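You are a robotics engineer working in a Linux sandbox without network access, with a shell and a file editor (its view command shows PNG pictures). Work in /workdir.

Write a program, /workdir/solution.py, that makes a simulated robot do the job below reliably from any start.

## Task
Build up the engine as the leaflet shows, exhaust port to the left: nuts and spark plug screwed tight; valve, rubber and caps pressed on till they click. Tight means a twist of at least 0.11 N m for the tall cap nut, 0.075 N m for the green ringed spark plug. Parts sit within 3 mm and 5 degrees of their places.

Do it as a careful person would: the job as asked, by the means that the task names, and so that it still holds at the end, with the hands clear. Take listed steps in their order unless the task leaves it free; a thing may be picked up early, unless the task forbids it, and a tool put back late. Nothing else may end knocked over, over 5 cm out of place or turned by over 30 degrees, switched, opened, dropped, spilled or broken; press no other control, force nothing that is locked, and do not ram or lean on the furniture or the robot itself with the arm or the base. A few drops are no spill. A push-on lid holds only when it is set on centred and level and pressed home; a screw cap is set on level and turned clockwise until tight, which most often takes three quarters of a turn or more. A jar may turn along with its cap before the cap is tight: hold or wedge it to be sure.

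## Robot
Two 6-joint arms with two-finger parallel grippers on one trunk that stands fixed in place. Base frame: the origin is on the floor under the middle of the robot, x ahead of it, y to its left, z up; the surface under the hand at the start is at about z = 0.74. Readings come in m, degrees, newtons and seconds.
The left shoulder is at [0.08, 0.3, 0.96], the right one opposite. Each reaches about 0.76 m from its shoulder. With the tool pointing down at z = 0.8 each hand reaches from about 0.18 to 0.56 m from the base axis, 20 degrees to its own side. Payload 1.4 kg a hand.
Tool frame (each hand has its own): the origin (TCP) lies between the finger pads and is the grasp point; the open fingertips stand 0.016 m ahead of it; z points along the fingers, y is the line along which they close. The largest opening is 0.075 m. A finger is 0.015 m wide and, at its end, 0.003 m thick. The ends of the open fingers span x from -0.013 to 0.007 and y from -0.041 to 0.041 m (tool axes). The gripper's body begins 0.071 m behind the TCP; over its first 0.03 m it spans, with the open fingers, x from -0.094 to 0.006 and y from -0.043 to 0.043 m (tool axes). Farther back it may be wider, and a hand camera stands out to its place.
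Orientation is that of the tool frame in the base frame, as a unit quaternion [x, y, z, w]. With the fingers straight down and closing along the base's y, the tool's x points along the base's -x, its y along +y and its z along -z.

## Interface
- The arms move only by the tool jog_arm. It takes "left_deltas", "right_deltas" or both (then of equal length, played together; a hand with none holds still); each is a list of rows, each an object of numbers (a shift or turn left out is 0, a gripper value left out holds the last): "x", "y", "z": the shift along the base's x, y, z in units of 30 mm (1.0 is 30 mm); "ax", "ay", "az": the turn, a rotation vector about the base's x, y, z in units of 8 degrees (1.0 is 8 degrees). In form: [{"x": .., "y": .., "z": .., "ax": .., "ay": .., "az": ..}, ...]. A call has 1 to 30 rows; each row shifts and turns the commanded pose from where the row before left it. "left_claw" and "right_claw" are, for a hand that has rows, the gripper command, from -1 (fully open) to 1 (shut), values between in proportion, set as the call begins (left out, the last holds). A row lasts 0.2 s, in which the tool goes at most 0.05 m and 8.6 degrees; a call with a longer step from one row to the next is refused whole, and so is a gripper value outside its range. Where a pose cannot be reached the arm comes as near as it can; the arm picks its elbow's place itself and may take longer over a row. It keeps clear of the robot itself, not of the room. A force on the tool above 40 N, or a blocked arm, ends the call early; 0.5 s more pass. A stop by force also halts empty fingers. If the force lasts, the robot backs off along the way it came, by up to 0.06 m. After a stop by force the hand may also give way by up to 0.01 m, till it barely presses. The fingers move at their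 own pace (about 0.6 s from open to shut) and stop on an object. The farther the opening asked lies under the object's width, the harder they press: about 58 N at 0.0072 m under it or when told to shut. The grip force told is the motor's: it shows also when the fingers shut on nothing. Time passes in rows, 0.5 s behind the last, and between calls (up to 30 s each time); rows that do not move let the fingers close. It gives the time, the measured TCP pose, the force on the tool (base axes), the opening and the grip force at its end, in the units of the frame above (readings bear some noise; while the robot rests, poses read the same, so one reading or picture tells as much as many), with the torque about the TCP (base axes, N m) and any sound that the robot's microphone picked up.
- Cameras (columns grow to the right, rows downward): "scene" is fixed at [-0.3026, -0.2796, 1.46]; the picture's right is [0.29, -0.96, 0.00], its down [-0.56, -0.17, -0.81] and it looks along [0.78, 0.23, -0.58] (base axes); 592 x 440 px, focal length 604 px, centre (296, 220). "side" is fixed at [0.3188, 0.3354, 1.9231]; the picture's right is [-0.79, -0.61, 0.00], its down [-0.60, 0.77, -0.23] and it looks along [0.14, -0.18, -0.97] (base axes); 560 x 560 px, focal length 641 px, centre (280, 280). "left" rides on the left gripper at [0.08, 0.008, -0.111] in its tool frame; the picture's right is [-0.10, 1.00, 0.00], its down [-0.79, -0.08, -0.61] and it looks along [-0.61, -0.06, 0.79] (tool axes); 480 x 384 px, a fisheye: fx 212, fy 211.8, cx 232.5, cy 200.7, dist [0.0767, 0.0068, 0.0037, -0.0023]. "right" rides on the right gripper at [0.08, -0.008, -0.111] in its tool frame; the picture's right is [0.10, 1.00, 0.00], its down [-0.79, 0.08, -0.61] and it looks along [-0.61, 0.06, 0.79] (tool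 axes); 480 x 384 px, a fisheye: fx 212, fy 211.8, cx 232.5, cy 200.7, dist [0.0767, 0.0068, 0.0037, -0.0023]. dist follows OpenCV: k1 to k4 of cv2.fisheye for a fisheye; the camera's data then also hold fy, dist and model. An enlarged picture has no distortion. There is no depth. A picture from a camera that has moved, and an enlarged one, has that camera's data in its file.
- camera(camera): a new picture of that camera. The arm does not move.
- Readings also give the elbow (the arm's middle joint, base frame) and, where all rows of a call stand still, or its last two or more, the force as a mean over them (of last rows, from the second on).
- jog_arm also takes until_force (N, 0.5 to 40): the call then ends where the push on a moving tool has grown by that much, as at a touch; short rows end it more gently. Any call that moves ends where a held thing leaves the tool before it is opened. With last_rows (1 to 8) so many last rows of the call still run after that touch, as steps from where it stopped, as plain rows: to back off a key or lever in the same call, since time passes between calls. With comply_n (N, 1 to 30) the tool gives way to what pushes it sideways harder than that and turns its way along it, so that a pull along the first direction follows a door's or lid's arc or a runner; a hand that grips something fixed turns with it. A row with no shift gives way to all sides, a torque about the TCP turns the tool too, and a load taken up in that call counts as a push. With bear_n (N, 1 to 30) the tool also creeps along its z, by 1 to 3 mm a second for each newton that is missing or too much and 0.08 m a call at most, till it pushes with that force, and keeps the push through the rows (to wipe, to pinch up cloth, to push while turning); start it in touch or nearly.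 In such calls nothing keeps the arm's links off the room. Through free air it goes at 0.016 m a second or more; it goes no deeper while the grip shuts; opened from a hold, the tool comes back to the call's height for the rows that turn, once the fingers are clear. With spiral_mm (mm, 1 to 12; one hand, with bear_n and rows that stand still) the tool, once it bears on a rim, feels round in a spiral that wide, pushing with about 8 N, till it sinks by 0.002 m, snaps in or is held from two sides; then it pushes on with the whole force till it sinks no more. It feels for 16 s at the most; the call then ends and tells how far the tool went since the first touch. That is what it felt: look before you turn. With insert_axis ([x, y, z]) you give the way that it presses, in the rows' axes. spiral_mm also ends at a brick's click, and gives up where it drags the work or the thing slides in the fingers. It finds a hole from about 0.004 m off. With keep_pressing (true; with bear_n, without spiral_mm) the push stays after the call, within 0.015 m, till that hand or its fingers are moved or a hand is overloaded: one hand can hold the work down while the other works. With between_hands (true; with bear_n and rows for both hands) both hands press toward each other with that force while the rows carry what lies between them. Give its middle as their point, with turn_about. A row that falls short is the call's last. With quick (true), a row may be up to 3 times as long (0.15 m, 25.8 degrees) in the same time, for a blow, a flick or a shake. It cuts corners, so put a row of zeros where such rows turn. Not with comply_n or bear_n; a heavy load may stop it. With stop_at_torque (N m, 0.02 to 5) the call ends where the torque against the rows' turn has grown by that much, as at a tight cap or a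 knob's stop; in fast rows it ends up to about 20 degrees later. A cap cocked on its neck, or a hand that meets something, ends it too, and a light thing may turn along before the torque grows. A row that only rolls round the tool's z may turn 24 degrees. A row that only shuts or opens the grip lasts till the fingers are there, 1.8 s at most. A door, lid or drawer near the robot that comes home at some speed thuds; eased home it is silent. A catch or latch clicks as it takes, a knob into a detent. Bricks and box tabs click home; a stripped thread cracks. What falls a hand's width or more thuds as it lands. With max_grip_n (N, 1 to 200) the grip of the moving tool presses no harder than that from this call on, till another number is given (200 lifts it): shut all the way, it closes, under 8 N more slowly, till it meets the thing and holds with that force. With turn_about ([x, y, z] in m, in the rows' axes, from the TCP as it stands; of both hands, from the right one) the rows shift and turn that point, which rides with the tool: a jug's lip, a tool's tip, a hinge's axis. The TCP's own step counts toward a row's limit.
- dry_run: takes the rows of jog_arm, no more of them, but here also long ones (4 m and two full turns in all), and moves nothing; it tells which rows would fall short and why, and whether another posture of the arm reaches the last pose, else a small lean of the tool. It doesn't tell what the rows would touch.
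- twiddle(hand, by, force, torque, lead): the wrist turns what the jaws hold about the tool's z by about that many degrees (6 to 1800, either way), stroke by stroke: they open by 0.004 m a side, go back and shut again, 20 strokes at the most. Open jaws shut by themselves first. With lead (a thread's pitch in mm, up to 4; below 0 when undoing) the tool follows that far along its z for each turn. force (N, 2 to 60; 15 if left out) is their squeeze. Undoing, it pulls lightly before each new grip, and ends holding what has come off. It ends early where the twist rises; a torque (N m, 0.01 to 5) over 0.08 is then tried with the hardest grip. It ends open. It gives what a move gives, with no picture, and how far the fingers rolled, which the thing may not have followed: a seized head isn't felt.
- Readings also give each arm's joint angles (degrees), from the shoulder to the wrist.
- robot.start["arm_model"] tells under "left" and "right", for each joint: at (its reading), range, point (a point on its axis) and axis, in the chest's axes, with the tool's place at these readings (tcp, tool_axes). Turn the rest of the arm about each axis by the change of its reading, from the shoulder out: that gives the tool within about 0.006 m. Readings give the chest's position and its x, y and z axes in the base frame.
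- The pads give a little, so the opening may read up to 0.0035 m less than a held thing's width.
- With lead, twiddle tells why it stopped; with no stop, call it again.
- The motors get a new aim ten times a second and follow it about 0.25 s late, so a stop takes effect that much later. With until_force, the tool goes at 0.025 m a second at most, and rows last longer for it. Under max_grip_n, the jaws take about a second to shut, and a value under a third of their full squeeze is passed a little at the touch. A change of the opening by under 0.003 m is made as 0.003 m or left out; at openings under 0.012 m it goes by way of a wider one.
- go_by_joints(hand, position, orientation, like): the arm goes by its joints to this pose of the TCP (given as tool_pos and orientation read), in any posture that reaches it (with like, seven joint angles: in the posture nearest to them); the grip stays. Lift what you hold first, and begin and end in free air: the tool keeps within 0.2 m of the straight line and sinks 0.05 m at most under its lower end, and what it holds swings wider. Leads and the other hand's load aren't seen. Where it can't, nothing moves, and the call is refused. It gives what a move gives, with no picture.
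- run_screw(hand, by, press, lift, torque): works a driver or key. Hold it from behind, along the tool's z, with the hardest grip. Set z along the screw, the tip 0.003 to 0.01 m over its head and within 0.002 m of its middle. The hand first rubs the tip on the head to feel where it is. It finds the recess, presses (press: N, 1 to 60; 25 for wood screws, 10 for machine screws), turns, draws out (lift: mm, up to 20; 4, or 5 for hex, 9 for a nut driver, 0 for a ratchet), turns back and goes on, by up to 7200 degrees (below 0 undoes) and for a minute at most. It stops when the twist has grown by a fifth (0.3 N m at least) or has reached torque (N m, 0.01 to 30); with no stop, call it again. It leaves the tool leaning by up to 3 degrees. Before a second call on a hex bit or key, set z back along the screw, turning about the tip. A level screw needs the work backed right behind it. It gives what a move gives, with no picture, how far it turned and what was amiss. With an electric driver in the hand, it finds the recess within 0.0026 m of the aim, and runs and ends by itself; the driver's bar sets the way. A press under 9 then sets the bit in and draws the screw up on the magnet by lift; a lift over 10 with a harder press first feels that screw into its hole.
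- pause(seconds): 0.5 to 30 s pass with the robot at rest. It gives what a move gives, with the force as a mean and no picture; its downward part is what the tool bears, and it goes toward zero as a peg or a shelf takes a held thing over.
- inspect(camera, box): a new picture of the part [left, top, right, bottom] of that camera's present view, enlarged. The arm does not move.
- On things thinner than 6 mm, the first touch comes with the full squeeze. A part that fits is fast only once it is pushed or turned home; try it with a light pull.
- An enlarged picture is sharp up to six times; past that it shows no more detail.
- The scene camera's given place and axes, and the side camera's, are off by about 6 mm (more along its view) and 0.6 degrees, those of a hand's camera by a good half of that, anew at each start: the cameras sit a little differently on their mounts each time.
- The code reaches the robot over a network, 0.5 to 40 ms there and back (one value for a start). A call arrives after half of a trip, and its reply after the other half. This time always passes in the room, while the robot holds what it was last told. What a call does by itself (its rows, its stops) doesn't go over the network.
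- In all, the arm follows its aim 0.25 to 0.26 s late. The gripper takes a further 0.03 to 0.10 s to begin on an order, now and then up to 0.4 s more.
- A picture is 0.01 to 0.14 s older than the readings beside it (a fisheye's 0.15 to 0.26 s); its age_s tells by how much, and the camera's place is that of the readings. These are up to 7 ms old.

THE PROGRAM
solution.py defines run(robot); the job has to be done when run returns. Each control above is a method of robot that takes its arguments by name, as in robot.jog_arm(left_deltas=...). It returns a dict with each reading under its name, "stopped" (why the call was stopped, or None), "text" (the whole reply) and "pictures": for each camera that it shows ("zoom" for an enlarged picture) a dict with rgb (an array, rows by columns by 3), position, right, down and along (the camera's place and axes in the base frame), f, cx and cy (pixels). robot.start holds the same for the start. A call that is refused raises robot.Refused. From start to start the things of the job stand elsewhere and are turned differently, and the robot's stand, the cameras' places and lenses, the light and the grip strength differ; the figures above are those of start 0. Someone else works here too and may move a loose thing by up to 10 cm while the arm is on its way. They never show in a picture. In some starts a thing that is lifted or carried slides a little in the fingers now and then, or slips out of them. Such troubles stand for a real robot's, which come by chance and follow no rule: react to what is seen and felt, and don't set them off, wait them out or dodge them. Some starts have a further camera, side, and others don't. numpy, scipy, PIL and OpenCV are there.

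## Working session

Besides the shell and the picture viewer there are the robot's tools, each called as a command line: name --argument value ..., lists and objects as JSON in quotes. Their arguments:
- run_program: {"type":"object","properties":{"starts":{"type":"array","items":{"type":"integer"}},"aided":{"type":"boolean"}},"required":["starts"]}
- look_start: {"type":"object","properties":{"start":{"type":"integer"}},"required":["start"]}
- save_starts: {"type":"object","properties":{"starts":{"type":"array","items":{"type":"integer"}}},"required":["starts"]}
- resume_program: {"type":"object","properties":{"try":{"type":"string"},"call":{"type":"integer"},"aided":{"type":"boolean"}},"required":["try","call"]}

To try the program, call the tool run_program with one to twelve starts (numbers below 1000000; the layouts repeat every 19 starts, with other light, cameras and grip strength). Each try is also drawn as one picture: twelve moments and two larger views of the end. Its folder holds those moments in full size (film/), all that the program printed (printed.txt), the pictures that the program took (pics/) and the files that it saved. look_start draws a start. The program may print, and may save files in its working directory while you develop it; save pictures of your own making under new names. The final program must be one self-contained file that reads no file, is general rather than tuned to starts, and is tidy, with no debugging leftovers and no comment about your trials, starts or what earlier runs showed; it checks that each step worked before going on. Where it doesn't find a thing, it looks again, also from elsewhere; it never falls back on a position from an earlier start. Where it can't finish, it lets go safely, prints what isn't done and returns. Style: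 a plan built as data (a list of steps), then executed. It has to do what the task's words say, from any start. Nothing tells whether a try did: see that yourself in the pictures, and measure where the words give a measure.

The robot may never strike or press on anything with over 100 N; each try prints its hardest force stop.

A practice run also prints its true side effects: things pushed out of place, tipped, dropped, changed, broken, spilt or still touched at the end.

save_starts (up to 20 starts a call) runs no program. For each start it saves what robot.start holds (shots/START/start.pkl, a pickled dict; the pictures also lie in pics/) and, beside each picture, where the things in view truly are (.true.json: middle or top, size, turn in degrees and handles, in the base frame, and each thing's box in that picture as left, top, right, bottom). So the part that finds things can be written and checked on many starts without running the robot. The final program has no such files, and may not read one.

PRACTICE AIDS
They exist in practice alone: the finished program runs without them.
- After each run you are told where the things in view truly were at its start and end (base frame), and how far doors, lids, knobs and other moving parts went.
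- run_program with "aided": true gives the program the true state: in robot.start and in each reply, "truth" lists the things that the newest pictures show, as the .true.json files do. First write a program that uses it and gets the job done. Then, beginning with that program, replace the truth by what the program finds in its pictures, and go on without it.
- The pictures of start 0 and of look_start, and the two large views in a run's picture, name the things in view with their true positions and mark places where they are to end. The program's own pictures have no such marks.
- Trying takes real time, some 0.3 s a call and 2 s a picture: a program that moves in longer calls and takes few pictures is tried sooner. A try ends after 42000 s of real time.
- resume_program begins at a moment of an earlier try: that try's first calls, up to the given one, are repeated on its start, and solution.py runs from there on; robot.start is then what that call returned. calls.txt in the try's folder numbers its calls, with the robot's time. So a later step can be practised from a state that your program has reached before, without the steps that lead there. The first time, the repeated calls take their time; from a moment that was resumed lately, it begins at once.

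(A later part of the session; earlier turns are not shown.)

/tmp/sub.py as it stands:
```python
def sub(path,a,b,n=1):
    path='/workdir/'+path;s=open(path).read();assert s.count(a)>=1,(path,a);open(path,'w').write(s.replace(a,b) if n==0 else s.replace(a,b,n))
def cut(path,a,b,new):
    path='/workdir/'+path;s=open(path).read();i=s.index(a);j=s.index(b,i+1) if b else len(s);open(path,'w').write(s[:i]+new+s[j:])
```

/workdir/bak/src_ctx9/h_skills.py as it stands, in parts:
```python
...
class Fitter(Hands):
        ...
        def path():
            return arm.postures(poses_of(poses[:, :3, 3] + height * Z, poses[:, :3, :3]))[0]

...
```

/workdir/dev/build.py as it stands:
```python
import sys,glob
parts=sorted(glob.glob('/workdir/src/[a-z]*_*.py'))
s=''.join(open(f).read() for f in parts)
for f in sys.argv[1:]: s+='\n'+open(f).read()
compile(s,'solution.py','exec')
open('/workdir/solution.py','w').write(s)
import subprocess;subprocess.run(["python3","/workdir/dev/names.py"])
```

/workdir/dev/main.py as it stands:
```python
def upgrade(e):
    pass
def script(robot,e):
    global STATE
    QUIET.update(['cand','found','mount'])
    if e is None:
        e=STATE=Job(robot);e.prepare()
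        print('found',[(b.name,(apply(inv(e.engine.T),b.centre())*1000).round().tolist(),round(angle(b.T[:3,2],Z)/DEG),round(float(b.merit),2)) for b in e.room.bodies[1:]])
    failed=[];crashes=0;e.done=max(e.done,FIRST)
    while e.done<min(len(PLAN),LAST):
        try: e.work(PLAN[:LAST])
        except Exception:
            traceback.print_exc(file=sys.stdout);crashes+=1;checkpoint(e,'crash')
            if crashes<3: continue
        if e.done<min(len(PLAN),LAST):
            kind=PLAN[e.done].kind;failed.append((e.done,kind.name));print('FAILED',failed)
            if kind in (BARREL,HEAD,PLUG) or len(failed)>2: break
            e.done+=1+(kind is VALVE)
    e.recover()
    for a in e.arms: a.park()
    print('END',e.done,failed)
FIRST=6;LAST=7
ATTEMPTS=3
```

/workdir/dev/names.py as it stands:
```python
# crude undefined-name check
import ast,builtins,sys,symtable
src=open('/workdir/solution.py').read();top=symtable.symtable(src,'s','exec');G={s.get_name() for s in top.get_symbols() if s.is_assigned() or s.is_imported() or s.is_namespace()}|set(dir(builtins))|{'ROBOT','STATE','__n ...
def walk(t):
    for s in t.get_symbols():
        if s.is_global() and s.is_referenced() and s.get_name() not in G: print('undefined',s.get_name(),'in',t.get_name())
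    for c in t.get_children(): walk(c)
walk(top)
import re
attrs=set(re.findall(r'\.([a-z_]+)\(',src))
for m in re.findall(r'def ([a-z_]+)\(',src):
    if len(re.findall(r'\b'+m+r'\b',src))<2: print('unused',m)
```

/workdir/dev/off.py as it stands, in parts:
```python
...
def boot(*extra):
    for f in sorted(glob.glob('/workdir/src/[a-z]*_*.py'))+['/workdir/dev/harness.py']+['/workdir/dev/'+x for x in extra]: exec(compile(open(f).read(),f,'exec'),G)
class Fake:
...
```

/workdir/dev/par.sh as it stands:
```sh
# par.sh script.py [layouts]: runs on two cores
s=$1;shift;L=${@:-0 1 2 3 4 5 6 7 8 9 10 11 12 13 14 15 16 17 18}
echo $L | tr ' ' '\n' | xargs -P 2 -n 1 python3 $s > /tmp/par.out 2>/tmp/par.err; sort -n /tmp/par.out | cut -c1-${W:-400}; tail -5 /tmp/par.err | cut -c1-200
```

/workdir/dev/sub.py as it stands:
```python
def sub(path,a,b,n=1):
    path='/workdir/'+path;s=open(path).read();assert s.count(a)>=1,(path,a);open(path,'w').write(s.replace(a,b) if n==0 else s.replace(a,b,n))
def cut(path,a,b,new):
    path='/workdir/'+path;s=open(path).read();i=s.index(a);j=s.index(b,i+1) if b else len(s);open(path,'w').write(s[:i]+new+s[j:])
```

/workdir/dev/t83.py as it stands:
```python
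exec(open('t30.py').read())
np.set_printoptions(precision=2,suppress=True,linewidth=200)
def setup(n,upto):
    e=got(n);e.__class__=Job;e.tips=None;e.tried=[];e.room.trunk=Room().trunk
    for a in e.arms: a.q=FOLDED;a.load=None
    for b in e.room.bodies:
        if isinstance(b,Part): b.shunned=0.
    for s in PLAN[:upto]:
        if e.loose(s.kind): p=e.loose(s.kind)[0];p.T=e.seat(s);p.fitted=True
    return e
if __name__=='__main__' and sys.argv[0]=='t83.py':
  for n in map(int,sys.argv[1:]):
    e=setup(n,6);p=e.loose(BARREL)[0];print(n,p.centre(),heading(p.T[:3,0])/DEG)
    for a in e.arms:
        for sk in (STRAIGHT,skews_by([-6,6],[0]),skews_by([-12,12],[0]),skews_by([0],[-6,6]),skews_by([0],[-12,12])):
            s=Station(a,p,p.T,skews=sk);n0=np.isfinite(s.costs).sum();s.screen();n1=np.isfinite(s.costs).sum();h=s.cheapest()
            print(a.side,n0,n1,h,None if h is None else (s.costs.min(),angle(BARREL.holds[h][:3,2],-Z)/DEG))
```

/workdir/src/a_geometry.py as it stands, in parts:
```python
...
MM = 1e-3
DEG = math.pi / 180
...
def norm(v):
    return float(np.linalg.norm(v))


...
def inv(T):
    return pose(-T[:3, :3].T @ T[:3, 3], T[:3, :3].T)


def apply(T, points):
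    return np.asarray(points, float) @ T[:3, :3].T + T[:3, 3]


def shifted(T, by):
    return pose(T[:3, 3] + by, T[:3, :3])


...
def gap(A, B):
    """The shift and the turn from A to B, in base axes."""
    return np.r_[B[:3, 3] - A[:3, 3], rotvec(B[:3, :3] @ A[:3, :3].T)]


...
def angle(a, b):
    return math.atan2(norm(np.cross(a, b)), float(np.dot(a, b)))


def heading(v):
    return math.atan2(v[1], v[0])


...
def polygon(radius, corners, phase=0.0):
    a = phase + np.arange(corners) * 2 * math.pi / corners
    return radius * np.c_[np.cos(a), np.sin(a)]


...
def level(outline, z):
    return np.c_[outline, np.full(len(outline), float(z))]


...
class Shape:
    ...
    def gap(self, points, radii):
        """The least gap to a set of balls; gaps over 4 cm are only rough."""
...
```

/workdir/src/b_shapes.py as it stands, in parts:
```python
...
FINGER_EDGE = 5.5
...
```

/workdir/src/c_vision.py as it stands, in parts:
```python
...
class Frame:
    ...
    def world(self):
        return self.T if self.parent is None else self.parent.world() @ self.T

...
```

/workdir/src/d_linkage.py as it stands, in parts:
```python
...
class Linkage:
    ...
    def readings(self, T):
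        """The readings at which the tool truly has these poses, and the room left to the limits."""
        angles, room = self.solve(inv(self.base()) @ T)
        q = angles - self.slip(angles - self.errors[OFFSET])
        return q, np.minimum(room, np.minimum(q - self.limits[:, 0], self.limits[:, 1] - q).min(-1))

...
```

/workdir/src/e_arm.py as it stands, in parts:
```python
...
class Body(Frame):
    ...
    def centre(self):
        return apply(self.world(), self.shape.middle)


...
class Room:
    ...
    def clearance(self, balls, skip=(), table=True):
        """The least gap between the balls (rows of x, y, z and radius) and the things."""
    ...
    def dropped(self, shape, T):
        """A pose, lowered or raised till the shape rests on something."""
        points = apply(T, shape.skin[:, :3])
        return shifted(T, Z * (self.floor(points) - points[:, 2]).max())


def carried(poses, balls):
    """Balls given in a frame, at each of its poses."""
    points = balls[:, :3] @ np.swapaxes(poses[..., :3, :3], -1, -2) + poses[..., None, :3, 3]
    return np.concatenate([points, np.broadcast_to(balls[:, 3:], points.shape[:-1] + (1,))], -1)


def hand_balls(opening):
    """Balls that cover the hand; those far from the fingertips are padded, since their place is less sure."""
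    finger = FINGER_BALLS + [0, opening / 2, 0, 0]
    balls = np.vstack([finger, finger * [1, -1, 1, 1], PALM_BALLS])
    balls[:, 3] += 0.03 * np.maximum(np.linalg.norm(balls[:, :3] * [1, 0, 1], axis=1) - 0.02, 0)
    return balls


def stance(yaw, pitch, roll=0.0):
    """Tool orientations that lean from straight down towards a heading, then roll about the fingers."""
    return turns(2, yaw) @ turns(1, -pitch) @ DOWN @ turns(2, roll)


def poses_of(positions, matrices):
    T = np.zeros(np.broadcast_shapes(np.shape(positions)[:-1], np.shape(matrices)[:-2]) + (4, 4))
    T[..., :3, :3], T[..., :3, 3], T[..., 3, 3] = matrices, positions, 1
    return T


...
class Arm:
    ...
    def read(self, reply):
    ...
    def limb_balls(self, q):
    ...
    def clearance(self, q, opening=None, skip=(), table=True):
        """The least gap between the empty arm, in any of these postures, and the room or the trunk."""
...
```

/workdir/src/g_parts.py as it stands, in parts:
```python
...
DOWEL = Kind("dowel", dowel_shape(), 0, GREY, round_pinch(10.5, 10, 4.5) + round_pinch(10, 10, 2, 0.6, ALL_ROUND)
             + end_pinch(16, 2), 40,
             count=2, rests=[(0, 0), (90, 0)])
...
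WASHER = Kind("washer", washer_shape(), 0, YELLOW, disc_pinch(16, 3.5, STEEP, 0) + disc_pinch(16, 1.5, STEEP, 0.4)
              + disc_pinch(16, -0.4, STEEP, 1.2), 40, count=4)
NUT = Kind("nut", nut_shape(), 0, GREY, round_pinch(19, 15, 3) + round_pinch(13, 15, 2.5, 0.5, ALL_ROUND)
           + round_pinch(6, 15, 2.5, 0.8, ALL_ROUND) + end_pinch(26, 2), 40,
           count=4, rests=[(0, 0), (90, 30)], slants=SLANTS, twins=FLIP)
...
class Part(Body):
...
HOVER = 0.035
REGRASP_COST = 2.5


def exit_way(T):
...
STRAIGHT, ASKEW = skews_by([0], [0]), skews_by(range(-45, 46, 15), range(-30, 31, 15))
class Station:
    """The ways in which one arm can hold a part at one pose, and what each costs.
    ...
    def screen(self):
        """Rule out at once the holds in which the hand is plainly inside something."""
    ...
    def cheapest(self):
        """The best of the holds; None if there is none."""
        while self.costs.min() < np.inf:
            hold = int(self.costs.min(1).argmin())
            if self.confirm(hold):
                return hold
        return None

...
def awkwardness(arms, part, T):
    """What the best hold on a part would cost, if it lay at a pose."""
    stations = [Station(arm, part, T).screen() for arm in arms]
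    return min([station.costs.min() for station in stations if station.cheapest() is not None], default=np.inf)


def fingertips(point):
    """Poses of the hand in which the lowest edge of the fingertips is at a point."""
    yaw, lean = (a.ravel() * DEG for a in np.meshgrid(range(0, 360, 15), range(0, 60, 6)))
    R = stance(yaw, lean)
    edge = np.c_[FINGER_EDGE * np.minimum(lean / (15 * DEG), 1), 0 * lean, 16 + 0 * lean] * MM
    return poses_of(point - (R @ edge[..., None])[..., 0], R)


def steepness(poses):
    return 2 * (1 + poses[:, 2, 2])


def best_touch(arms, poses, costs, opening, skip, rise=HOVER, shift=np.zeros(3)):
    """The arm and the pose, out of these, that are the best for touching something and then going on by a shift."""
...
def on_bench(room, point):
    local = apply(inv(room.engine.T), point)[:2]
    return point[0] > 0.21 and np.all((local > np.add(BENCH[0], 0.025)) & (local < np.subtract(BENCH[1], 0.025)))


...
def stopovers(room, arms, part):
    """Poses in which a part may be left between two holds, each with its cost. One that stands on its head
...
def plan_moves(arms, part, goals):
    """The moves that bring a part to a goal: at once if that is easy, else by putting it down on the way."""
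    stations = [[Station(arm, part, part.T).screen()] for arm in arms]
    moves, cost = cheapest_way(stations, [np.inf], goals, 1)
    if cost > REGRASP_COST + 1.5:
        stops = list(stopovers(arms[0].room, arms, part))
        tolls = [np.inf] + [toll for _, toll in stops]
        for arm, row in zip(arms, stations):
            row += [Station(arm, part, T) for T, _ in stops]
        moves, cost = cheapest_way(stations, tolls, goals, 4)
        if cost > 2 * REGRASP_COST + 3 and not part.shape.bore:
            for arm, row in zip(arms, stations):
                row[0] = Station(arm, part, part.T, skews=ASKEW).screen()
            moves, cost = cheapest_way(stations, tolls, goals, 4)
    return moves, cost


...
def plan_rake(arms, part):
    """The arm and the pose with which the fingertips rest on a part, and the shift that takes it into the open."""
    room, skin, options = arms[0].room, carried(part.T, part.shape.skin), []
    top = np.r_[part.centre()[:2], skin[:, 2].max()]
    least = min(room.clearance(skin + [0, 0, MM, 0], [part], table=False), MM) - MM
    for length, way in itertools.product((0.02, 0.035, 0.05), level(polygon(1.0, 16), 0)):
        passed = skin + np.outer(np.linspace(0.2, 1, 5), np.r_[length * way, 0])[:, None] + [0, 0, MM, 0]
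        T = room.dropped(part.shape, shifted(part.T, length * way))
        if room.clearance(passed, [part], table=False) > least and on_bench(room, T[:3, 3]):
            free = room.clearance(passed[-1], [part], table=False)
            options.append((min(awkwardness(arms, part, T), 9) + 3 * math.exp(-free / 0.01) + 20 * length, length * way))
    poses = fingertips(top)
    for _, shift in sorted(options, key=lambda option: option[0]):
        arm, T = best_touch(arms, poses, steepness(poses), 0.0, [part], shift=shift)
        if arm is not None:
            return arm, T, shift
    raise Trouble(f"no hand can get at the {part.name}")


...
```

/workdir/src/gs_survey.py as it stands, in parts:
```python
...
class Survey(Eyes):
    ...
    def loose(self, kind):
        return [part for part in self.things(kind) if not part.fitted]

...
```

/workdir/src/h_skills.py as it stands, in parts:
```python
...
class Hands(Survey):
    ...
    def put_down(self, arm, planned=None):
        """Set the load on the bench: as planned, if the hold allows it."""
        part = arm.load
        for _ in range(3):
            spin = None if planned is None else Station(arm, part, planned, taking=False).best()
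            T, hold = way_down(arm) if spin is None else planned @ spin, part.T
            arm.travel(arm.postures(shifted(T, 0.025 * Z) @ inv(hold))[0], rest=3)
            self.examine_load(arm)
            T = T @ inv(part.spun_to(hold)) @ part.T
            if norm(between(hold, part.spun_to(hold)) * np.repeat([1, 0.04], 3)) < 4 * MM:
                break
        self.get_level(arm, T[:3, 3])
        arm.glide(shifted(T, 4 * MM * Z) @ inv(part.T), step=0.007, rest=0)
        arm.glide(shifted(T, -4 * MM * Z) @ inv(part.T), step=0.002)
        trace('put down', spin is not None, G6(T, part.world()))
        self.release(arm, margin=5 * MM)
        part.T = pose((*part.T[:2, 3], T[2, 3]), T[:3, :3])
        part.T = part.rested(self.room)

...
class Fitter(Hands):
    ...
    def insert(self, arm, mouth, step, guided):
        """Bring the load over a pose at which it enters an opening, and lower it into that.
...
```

```bash
cd /workdir; cat > /tmp/e6.py <<'EOF'
import sys;sys.path.insert(0,'/workdir/dev')
from sub import *
sub('src/g_parts.py','''        stops = list(stopovers(arms[0].room, arms, part))
''','''        stops = [(T, toll) for T, toll in stopovers(arms[0].room, arms, part) if norm(gap(T, part.T) * SPAN) > 0.015]
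''')
sub('src/g_parts.py','''REGRASP_COST = 2.5
''','''REGRASP_COST = 2.5
SPAN = np.repeat([1, 0.04], 3)  # weights that make one length of a shift and a turn
''')
sub('src/h_skills.py','* np.repeat([1, 0.04], 3))','* SPAN)')
sub('src/j_job.py','* np.repeat([1, 0.04], 3))','* SPAN)')
EOF
python3 /tmp/e6.py; cd dev; grep -n "src" off.py | head; cat > t86.py <<'EOF'
exec(open('t83.py').read())
for n in map(int,sys.argv[1:]):
    out=[]
    for kind,upto in ((DOWEL,3),(WASHER,9),(NUT,13)):
        e=setup(n,upto);e6=setup(n,6)
        for p,p6 in zip(e.loose(kind),e6.loose(kind)):
            c=awkwardness(e.arms,p,p.T)
            if c>6:
                s=[Station(a,p,p.T,skews=ASKEW).screen() for a in e.arms];c2=min([x.costs.min() for x in s if x.cheapest() is not None],default=np.inf)
                r=''
                if c2==np.inf:
                    try: a,T,sh=plan_rake(e.arms,p);r=f'rake {a.side} {(sh*1000).round()}'
                    except Trouble: r='NORAKE'
                out.append(f"{kind.name} {p.centre().round(2)} t{angle(p.T[:3,2],Z)/DEG:.0f} now {c:.1f} askew {c2:.1f} before {awkwardness(e6.arms,p6,p6.T):.1f} {r}")
    print(n,'; '.join(out))
EOF
W=700 bash par.sh t86.py 1 2 6 8 12 14 15 16 18
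```

```text
6:    for f in sorted(glob.glob('/workdir/src/[a-z]*_*.py'))+['/workdir/dev/harness.py']+['/workdir/dev/'+x for x in extra]: exec(compile(open(f).read(),f,'exec'),G)
23:    ok=np.isfinite(s.costs).any(1)&np.isfinite(t.costs).any(1);print(part.name,arm.side,'reach src',np.isfinite(s.costs).sum(),'dst',np.isfinite(t.costs).sum(),'both',ok.sum())
26:        for nm,st in (('src',s),('dst',t)):
1 nut [ 0.33 -0.18  0.75] t90 now inf askew 3.9 before inf 
2 
6 
8 nut [ 0.4  -0.15  0.75] t90 now inf askew 3.5 before inf ; nut [ 0.28 -0.22  0.75] t90 now inf askew inf before inf rake right [ -0. -50.   0.]
12 nut [0.29 0.27 0.75] t89 now inf askew 6.2 before 3.0 
14 nut [ 0.58 -0.11  0.75] t91 now inf askew inf before inf NORAKE
15 
16 nut [0.32 0.05 0.75] t90 now inf askew inf before inf rake right [13. 32.  0.]; nut [ 0.32 -0.06  0.75] t90 now inf askew inf before inf rake right [ 8. 18.  0.]
18 nut [0.6  0.01 0.75] t90 now inf askew inf before inf NORAKE
```

```bash
cd /workdir/dev; cat > t87.py <<'EOF'
exec(open('t83.py').read())
n=14
for upto in (0,3,6,9):
    e=setup(n,upto);p=min(e.loose(NUT),key=lambda p:norm(p.centre()-[.58,-.11,.75]))
    s=[Station(a,p,p.T,skews=ASKEW).screen() for a in e.arms];c2=[(x.costs.min() if x.cheapest() is not None else np.inf) for x in s]
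    try: a,T,sh=plan_rake(e.arms,p);r=f'rake {a.side} {(sh*1000).round()}'
    except Trouble: r='NORAKE'
    print(upto,apply(inv(e.engine.T),p.centre())*1000,e.engine.T[:3,:3].T@p.T[:3,2],awkwardness(e.arms,p,p.T),c2,r)
print(e.engine.T[:3,3])
EOF
python3 t87.py; ls ../runs | grep "start14\|start33\|start52"; grep -h "^END\|rake" ../runs/*start14/log.txt ../runs/*start33/log.txt | cut -c1-100
```

```text
0 [-74.86  49.52  13.4 ] [ 0.5  -0.87 -0.02] inf [inf, inf] NORAKE
3 [-74.86  49.52  13.4 ] [ 0.5  -0.87 -0.02] inf [inf, inf] NORAKE
6 [-74.86  49.52  13.4 ] [ 0.5  -0.87 -0.02] inf [inf, inf] NORAKE
9 [-74.86  49.52  13.4 ] [ 0.5  -0.87 -0.02] inf [inf, inf] NORAKE
[ 0.49 -0.13  0.74]
005_start14
047_start14
049_start14
069_start33
070_start52
```

look_start --start 52

```text
t: 0.0
left_tool_pos: [0.3993, 0.3005, 0.8836]
left_orientation: [0.009, 1.0, 0.002, 0.009]
left_ft_force: [-0.3, 0.0, -0.5]
left_ft_torque: [0.03, -0.01, 0.0]
left_opening: 0.0749
left_grasp_force: 0.1
left_joint angles: [0.1, 26.4, 0.0, 93.9, 58.7, 90.2, -0.9]
left_elbow: [0.197, 0.3, 1.1961]
right_tool_pos: [0.3987, -0.3061, 0.8832]
right_orientation: [-0.002, 1.0, -0.009, 0.007]
right_ft_force: [-0.4, 0.1, -0.9]
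right_ft_torque: [-0.03, -0.04, -0.02]
right_opening: 0.0749
right_grasp_force: 0.1
right_joint angles: [-0.5, 26.4, 0.0, 94.0, 58.7, 91.0, -0.7]
right_elbow: [0.1981, -0.3009, 1.1958]
chest position: [0.0, -0.0001, 0.96]
chest axes: [[1.0, 0.0, 0.0], [0.0, 1.0, 0.0], [0.0, 0.0, 1.0]]
pictures: runs/072_start52/pics/000_scene.png, runs/072_start52/pics/000_right.png, runs/072_start52/pics/000_left.png, runs/072_start52/pics/000_side.png
```

```bash
cd /workdir; python3 -c "
import cv2,numpy as np
a=cv2.imread('runs/072_start52/pics/000_side.png');b=cv2.imread('runs/072_start52/pics/000_scene.png');print(a.shape,b.shape)
cv2.imwrite('/tmp/a.png',cv2.resize(a,None,fx=1.7,fy=1.7,interpolation=cv2.INTER_CUBIC))"
```

```text
(560, 560, 3) (440, 592, 3)
```

View /tmp/a.png

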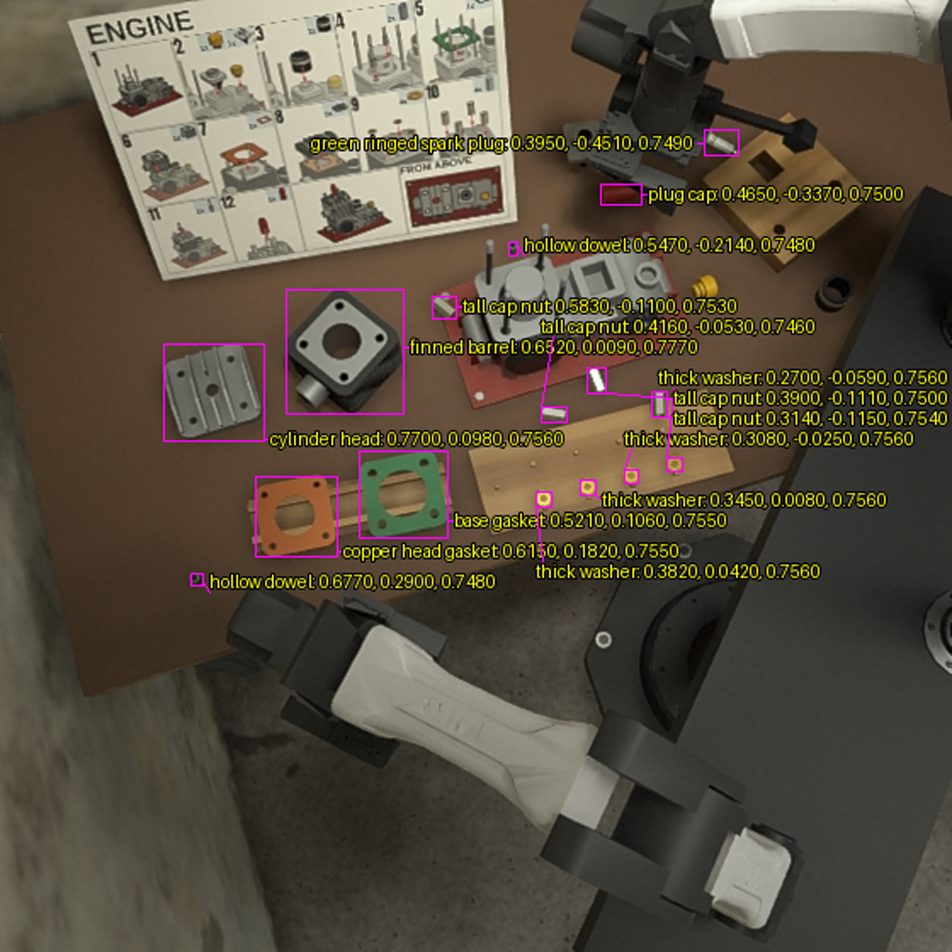

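```bash
cd /workdir/dev; cat > t87.py <<'EOF'
exec(open('t83.py').read())
import collections
n=14
e=setup(n,13);p=min(e.loose(NUT),key=lambda p:norm(p.centre()-[.58,-.11,.75]))
print(p.centre(),p.T[:3,2],[(b.name,b.centre().round(2)) for b in e.room.bodies if b.name in('leaflet','unknown')],e.room.walls)
for a in e.arms:
  for sk in (STRAIGHT,ASKEW):
    s=Station(a,p,p.T,skews=sk);idx=np.argwhere(np.isfinite(s.costs));res=[]
    for h,k in idx[np.random.default_rng(0).permutation(len(idx))[:400]]:
        T=s.poses[h,k];B=carried(T,hand_balls(s.widths[h]+.006));q=a.linkage.readings(T)[0];L=a.limb_balls(q)[3:]
        g=[(b.shape.gap(apply(inv(b.world()),X_[:,:3]),X_[:,3]),b.name+nm) for b in e.room.bodies if b is not p for X_,nm in ((B[:-31],'/f'),(B[-31:],'/p'),(L,'/l'))]
        res.append((min(g),round(angle(T[:3,2],-Z)/DEG),round(s.askew[k]/DEG)))
    res.sort(key=lambda r:-r[0][0]);print(a.side,len(idx),[(round(r[0][0]*1000,1),r[0][1],r[1],r[2]) for r in res[:8]])
EOF
python3 t87.py
```

```text
[ 0.58 -0.11  0.75] [-0.97  0.26 -0.02] [('leaflet', array([ 0.79, -0.2 ,  0.87]))] [[-0.71 -0.71  0.    0.83]
 [-0.71  0.71 -0.    0.88]]
left 24 [(1.0, 'barrel/p', 52, 0), (-1.6, 'barrel/p', 57, 0), (-2.4, 'engine/f', 52, 0), (-2.4, 'engine/f', 53, 0), (-2.8, 'engine/f', 50, 0), (-2.8, 'engine/f', 57, 0), (-3.9, 'barrel/p', 57, 0), (-8.1, 'barrel/p', 43, 0)]
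left 1071 [(1.3, 'engine/f', 55, 47), (1.0, 'barrel/p', 52, 0), (-1.2, 'barrel/p', 48, 42), (-1.7, 'barrel/p', 48, 54), (-2.2, 'engine/f', 56, 47), (-2.2, 'engine/f', 55, 47), (-2.3, 'barrel/p', 45, 21), (-2.8, 'barrel/p', 49, 34)]
right 77 [(-9.4, 'barrel/p', 49, 0), (-11.8, 'engine/p', 49, 0), (-14.7, 'barrel/p', 56, 0), (-14.8, 'engine/p', 49, 0), (-16.2, 'barrel/p', 49, 0), (-16.5, 'barrel/p', 34, 0), (-18.2, 'barrel/p', 56, 0), (-18.6, 'barrel/p', 54, 0)]
right 3719 [(-6.8, 'engine/p', 48, 42), (-8.2, 'engine/p', 48, 42), (-11.8, 'engine/p', 29, 47), (-11.8, 'engine/p', 49, 0), (-13.4, 'engine/p', 54, 34), (-14.5, 'engine/p', 49, 42), (-14.7, 'barrel/p', 54, 42), (-15.3, 'engine/p', 25, 34)]
```

```bash
cd /workdir/dev; cat > t87.py <<'EOF'
exec(open('t83.py').read())
n=14
e=setup(n,13);part=p=min(e.loose(NUT),key=lambda p:norm(p.centre()-[.58,-.11,.75]));arms=e.arms
room, skin, options = arms[0].room, carried(part.T, part.shape.skin), []
top = np.r_[part.centre()[:2], skin[:, 2].max()]
least = min(room.clearance(skin + [0, 0, MM, 0], [part], table=False), MM) - MM;print(least)
for length, way in itertools.product((0.02, 0.035, 0.05), level(polygon(1.0, 16), 0)):
    passed = skin + np.outer(np.linspace(0.2, 1, 5), np.r_[length * way, 0])[:, None] + [0, 0, MM, 0]
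    T = room.dropped(part.shape, shifted(part.T, length * way))
    if room.clearance(passed, [part], table=False) > least and on_bench(room, T[:3, 3]): print(length,round(heading(way)/DEG),awkwardness(arms,part,T),best_touch(arms, fingertips(top), 0, 0.0, [part], shift=length*way)[0] is not None)
poses=fingertips(top)
for a in arms:
    q,r=a.linkage.readings(poses);print(a.side,sorted([(round(a.clearance(q[k][None],0.,[p])*1000,1),round(r[k]/DEG),round(angle(poses[k,:3,2],-Z)/DEG),round(heading(poses[k,:3,2])/DEG)) for k in np.flatnonzero(r>0)])[::-1][:8])
EOF
python3 t87.py
```

```text
0.0
0.02 0 inf False
0.02 23 inf False
0.02 45 inf False
0.02 68 inf False
0.02 90 inf False
0.02 112 4.751369302619982 False
0.02 -23 inf False
0.035 0 inf False
0.035 23 inf False
0.035 45 inf False
0.035 68 inf False
0.035 90 inf False
0.035 112 inf False
0.035 -23 inf False
0.05 0 inf False
0.05 23 inf False
0.05 45 inf False
0.05 68 inf False
0.05 90 inf False
0.05 112 inf False
0.05 -23 inf False
left [(-15.7, 35, 54, -45), (-15.7, 19, 48, -45), (-18.2, 1, 42, -45), (-21.2, 11, 48, -60), (-21.2, 9, 54, -75), (-22.5, 26, 54, -60), (-30.3, 35, 54, -30), (-37.8, 1, 42, -30)]
right [(-0.8, 34, 42, 75), (-9.8, 24, 36, 75), (-11.9, 3, 24, 75), (-12.5, 50, 54, 60), (-14.0, 14, 30, 75), (-14.3, 2, 36, 90), (-14.7, 2, 18, 30), (-15.4, 43, 48, 75)]
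```

```bash
cd /workdir; cat > /tmp/e7.py <<'EOF'
import sys;sys.path.insert(0,'/workdir/dev')
from sub import *
cut('src/g_parts.py','def fingertips(','def steepness','''def fingertips(point, rolls=(0,)):
    """Poses of the hand in which the lowest edge of the fingertips is at a point."""
    R = stance(*(a.ravel() * DEG for a in np.meshgrid(range(0, 360, 15), range(0, 60, 6), rolls)))
    edge = (16 * Z - [FINGER_EDGE, 2.5, 0] * np.clip(4 * R[:, 2], -1, 1)) * MM
    return poses_of(point - (R @ edge[..., None])[..., 0], R)


''')
sub('src/g_parts.py','''    poses = fingertips(top)
''','''    poses = fingertips(top, range(-90, 91, 30))
''')
sub('src/g_parts.py','best_touch(arms, poses, steepness(poses), 0.0, [part], shift=shift)','best_touch(arms, poses, steepness(poses) + abs(poses[:, 2, 1]), 0.0, [part], shift=shift)')
sub('src/g_parts.py','itertools.product((0.02, 0.035, 0.05), level(polygon(1.0, 16), 0))','itertools.product((0.015, 0.025, 0.035, 0.05), level(polygon(1.0, 24), 0))')
EOF
python3 /tmp/e7.py; cd dev; cat > t87.py <<'EOF'
exec(open('t83.py').read())
import time
print(fingertips(np.zeros(3))[[0,30,100],:3,3]*1000)
for n,at in ((14,[.58,-.11,.75]),(8,[.28,-.22,.75]),(16,[.32,.05,.75]),(16,[.32,-.06,.75])):
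  for upto in (6,13):
    e=setup(n,upto);p=min(e.loose(NUT),key=lambda p:norm(p.centre()-at));t=time.time()
    try:
        a,T,sh=plan_rake(e.arms,p);print(n,upto,a.side,(sh*1000).round(),angle(T[:3,2],-Z)/DEG,T[2,1],a.clearance(a.linkage.readings(T)[0][None],0.,[p]),awkwardness(e.arms,p,e.room.dropped(p.shape,shifted(p.T,sh))),time.time()-t)
    except Trouble: print(n,upto,'NORAKE')
EOF
python3 t87.py
```

```text
[[ 0.    0.   16.  ]
 [ 0.    0.61 16.15]
 [-0.74 -1.28 16.85]]Traceback (most recent call last):
  File "/workdir/dev/t87.py", line 6, in <module>
    e=setup(n,upto);p=min(e.loose(NUT),key=lambda p:norm(p.centre()-at));t=time.time()
  File "<string>", line 4, in setup
  File "<string>", line 3, in got
  File "/workdir/src/e_arm.py", line 18, in trunk_shape
    s.lathe([(54, 850), (54, 1015)], "black", at(60, side * 300))
                                              ~~^^^^^^^^^^^^^^^^
TypeError: 'list' object is not callable
```

```bash
cd /workdir/dev; sed -i 's/for n,at in/for n,pt in/; s/p.centre()-at)/p.centre()-pt)/' t87.py; python3 t87.py | tail -8
```

```text
14 6 left [-15.   0.   0.] 42.0 -0.5794841035564564 0.0011048617584631017 inf 36.922011613845825
14 13 left [-25.  43.   0.] 54.0 -0.8090169943749475 0.007010803028816827 2.179566419827588 11.085192680358887
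8 6 right [ -9. -34.   0.] 0.0 0.0 0.005902108791625019 1.1206167038859502 7.132760763168335
8 13 right [ -9. -34.   0.] 0.0 0.0 0.005902108791625019 1.1206167038859502 6.992472887039185
16 6 right [13. 22.  0.] 12.0 0.0 0.008313408250486194 0.6457129590325579 11.926619291305542
16 13 right [25. 43.  0.] 11.999999999999998 0.0 0.008379170907084293 0.3459069787058846 11.60497498512268
16 6 left [  8. -13.   0.] 6.0 0.09052430460833645 0.007105686724841978 1.6466133946295263 7.230867862701416
16 13 left [ 4. 14.  0.] 6.0 0.10452846326765347 0.007490532301366329 3.179356901881662 7.094867706298828
```

```bash
cd /workdir/dev; sed -i 's/^FIRST=6;LAST=7/FIRST=0;LAST=99/; s/^ATTEMPTS=3/ATTEMPTS=4/' main.py; python3 build.py harness.py main.py 2>&1 | tail -3; rm -rf ../runs/07[01]_*/pics; cp -r ../src ../bak/src_ctx11a
```

```text
undefined SNAP in restore
unused __getattr__
unused pack
```

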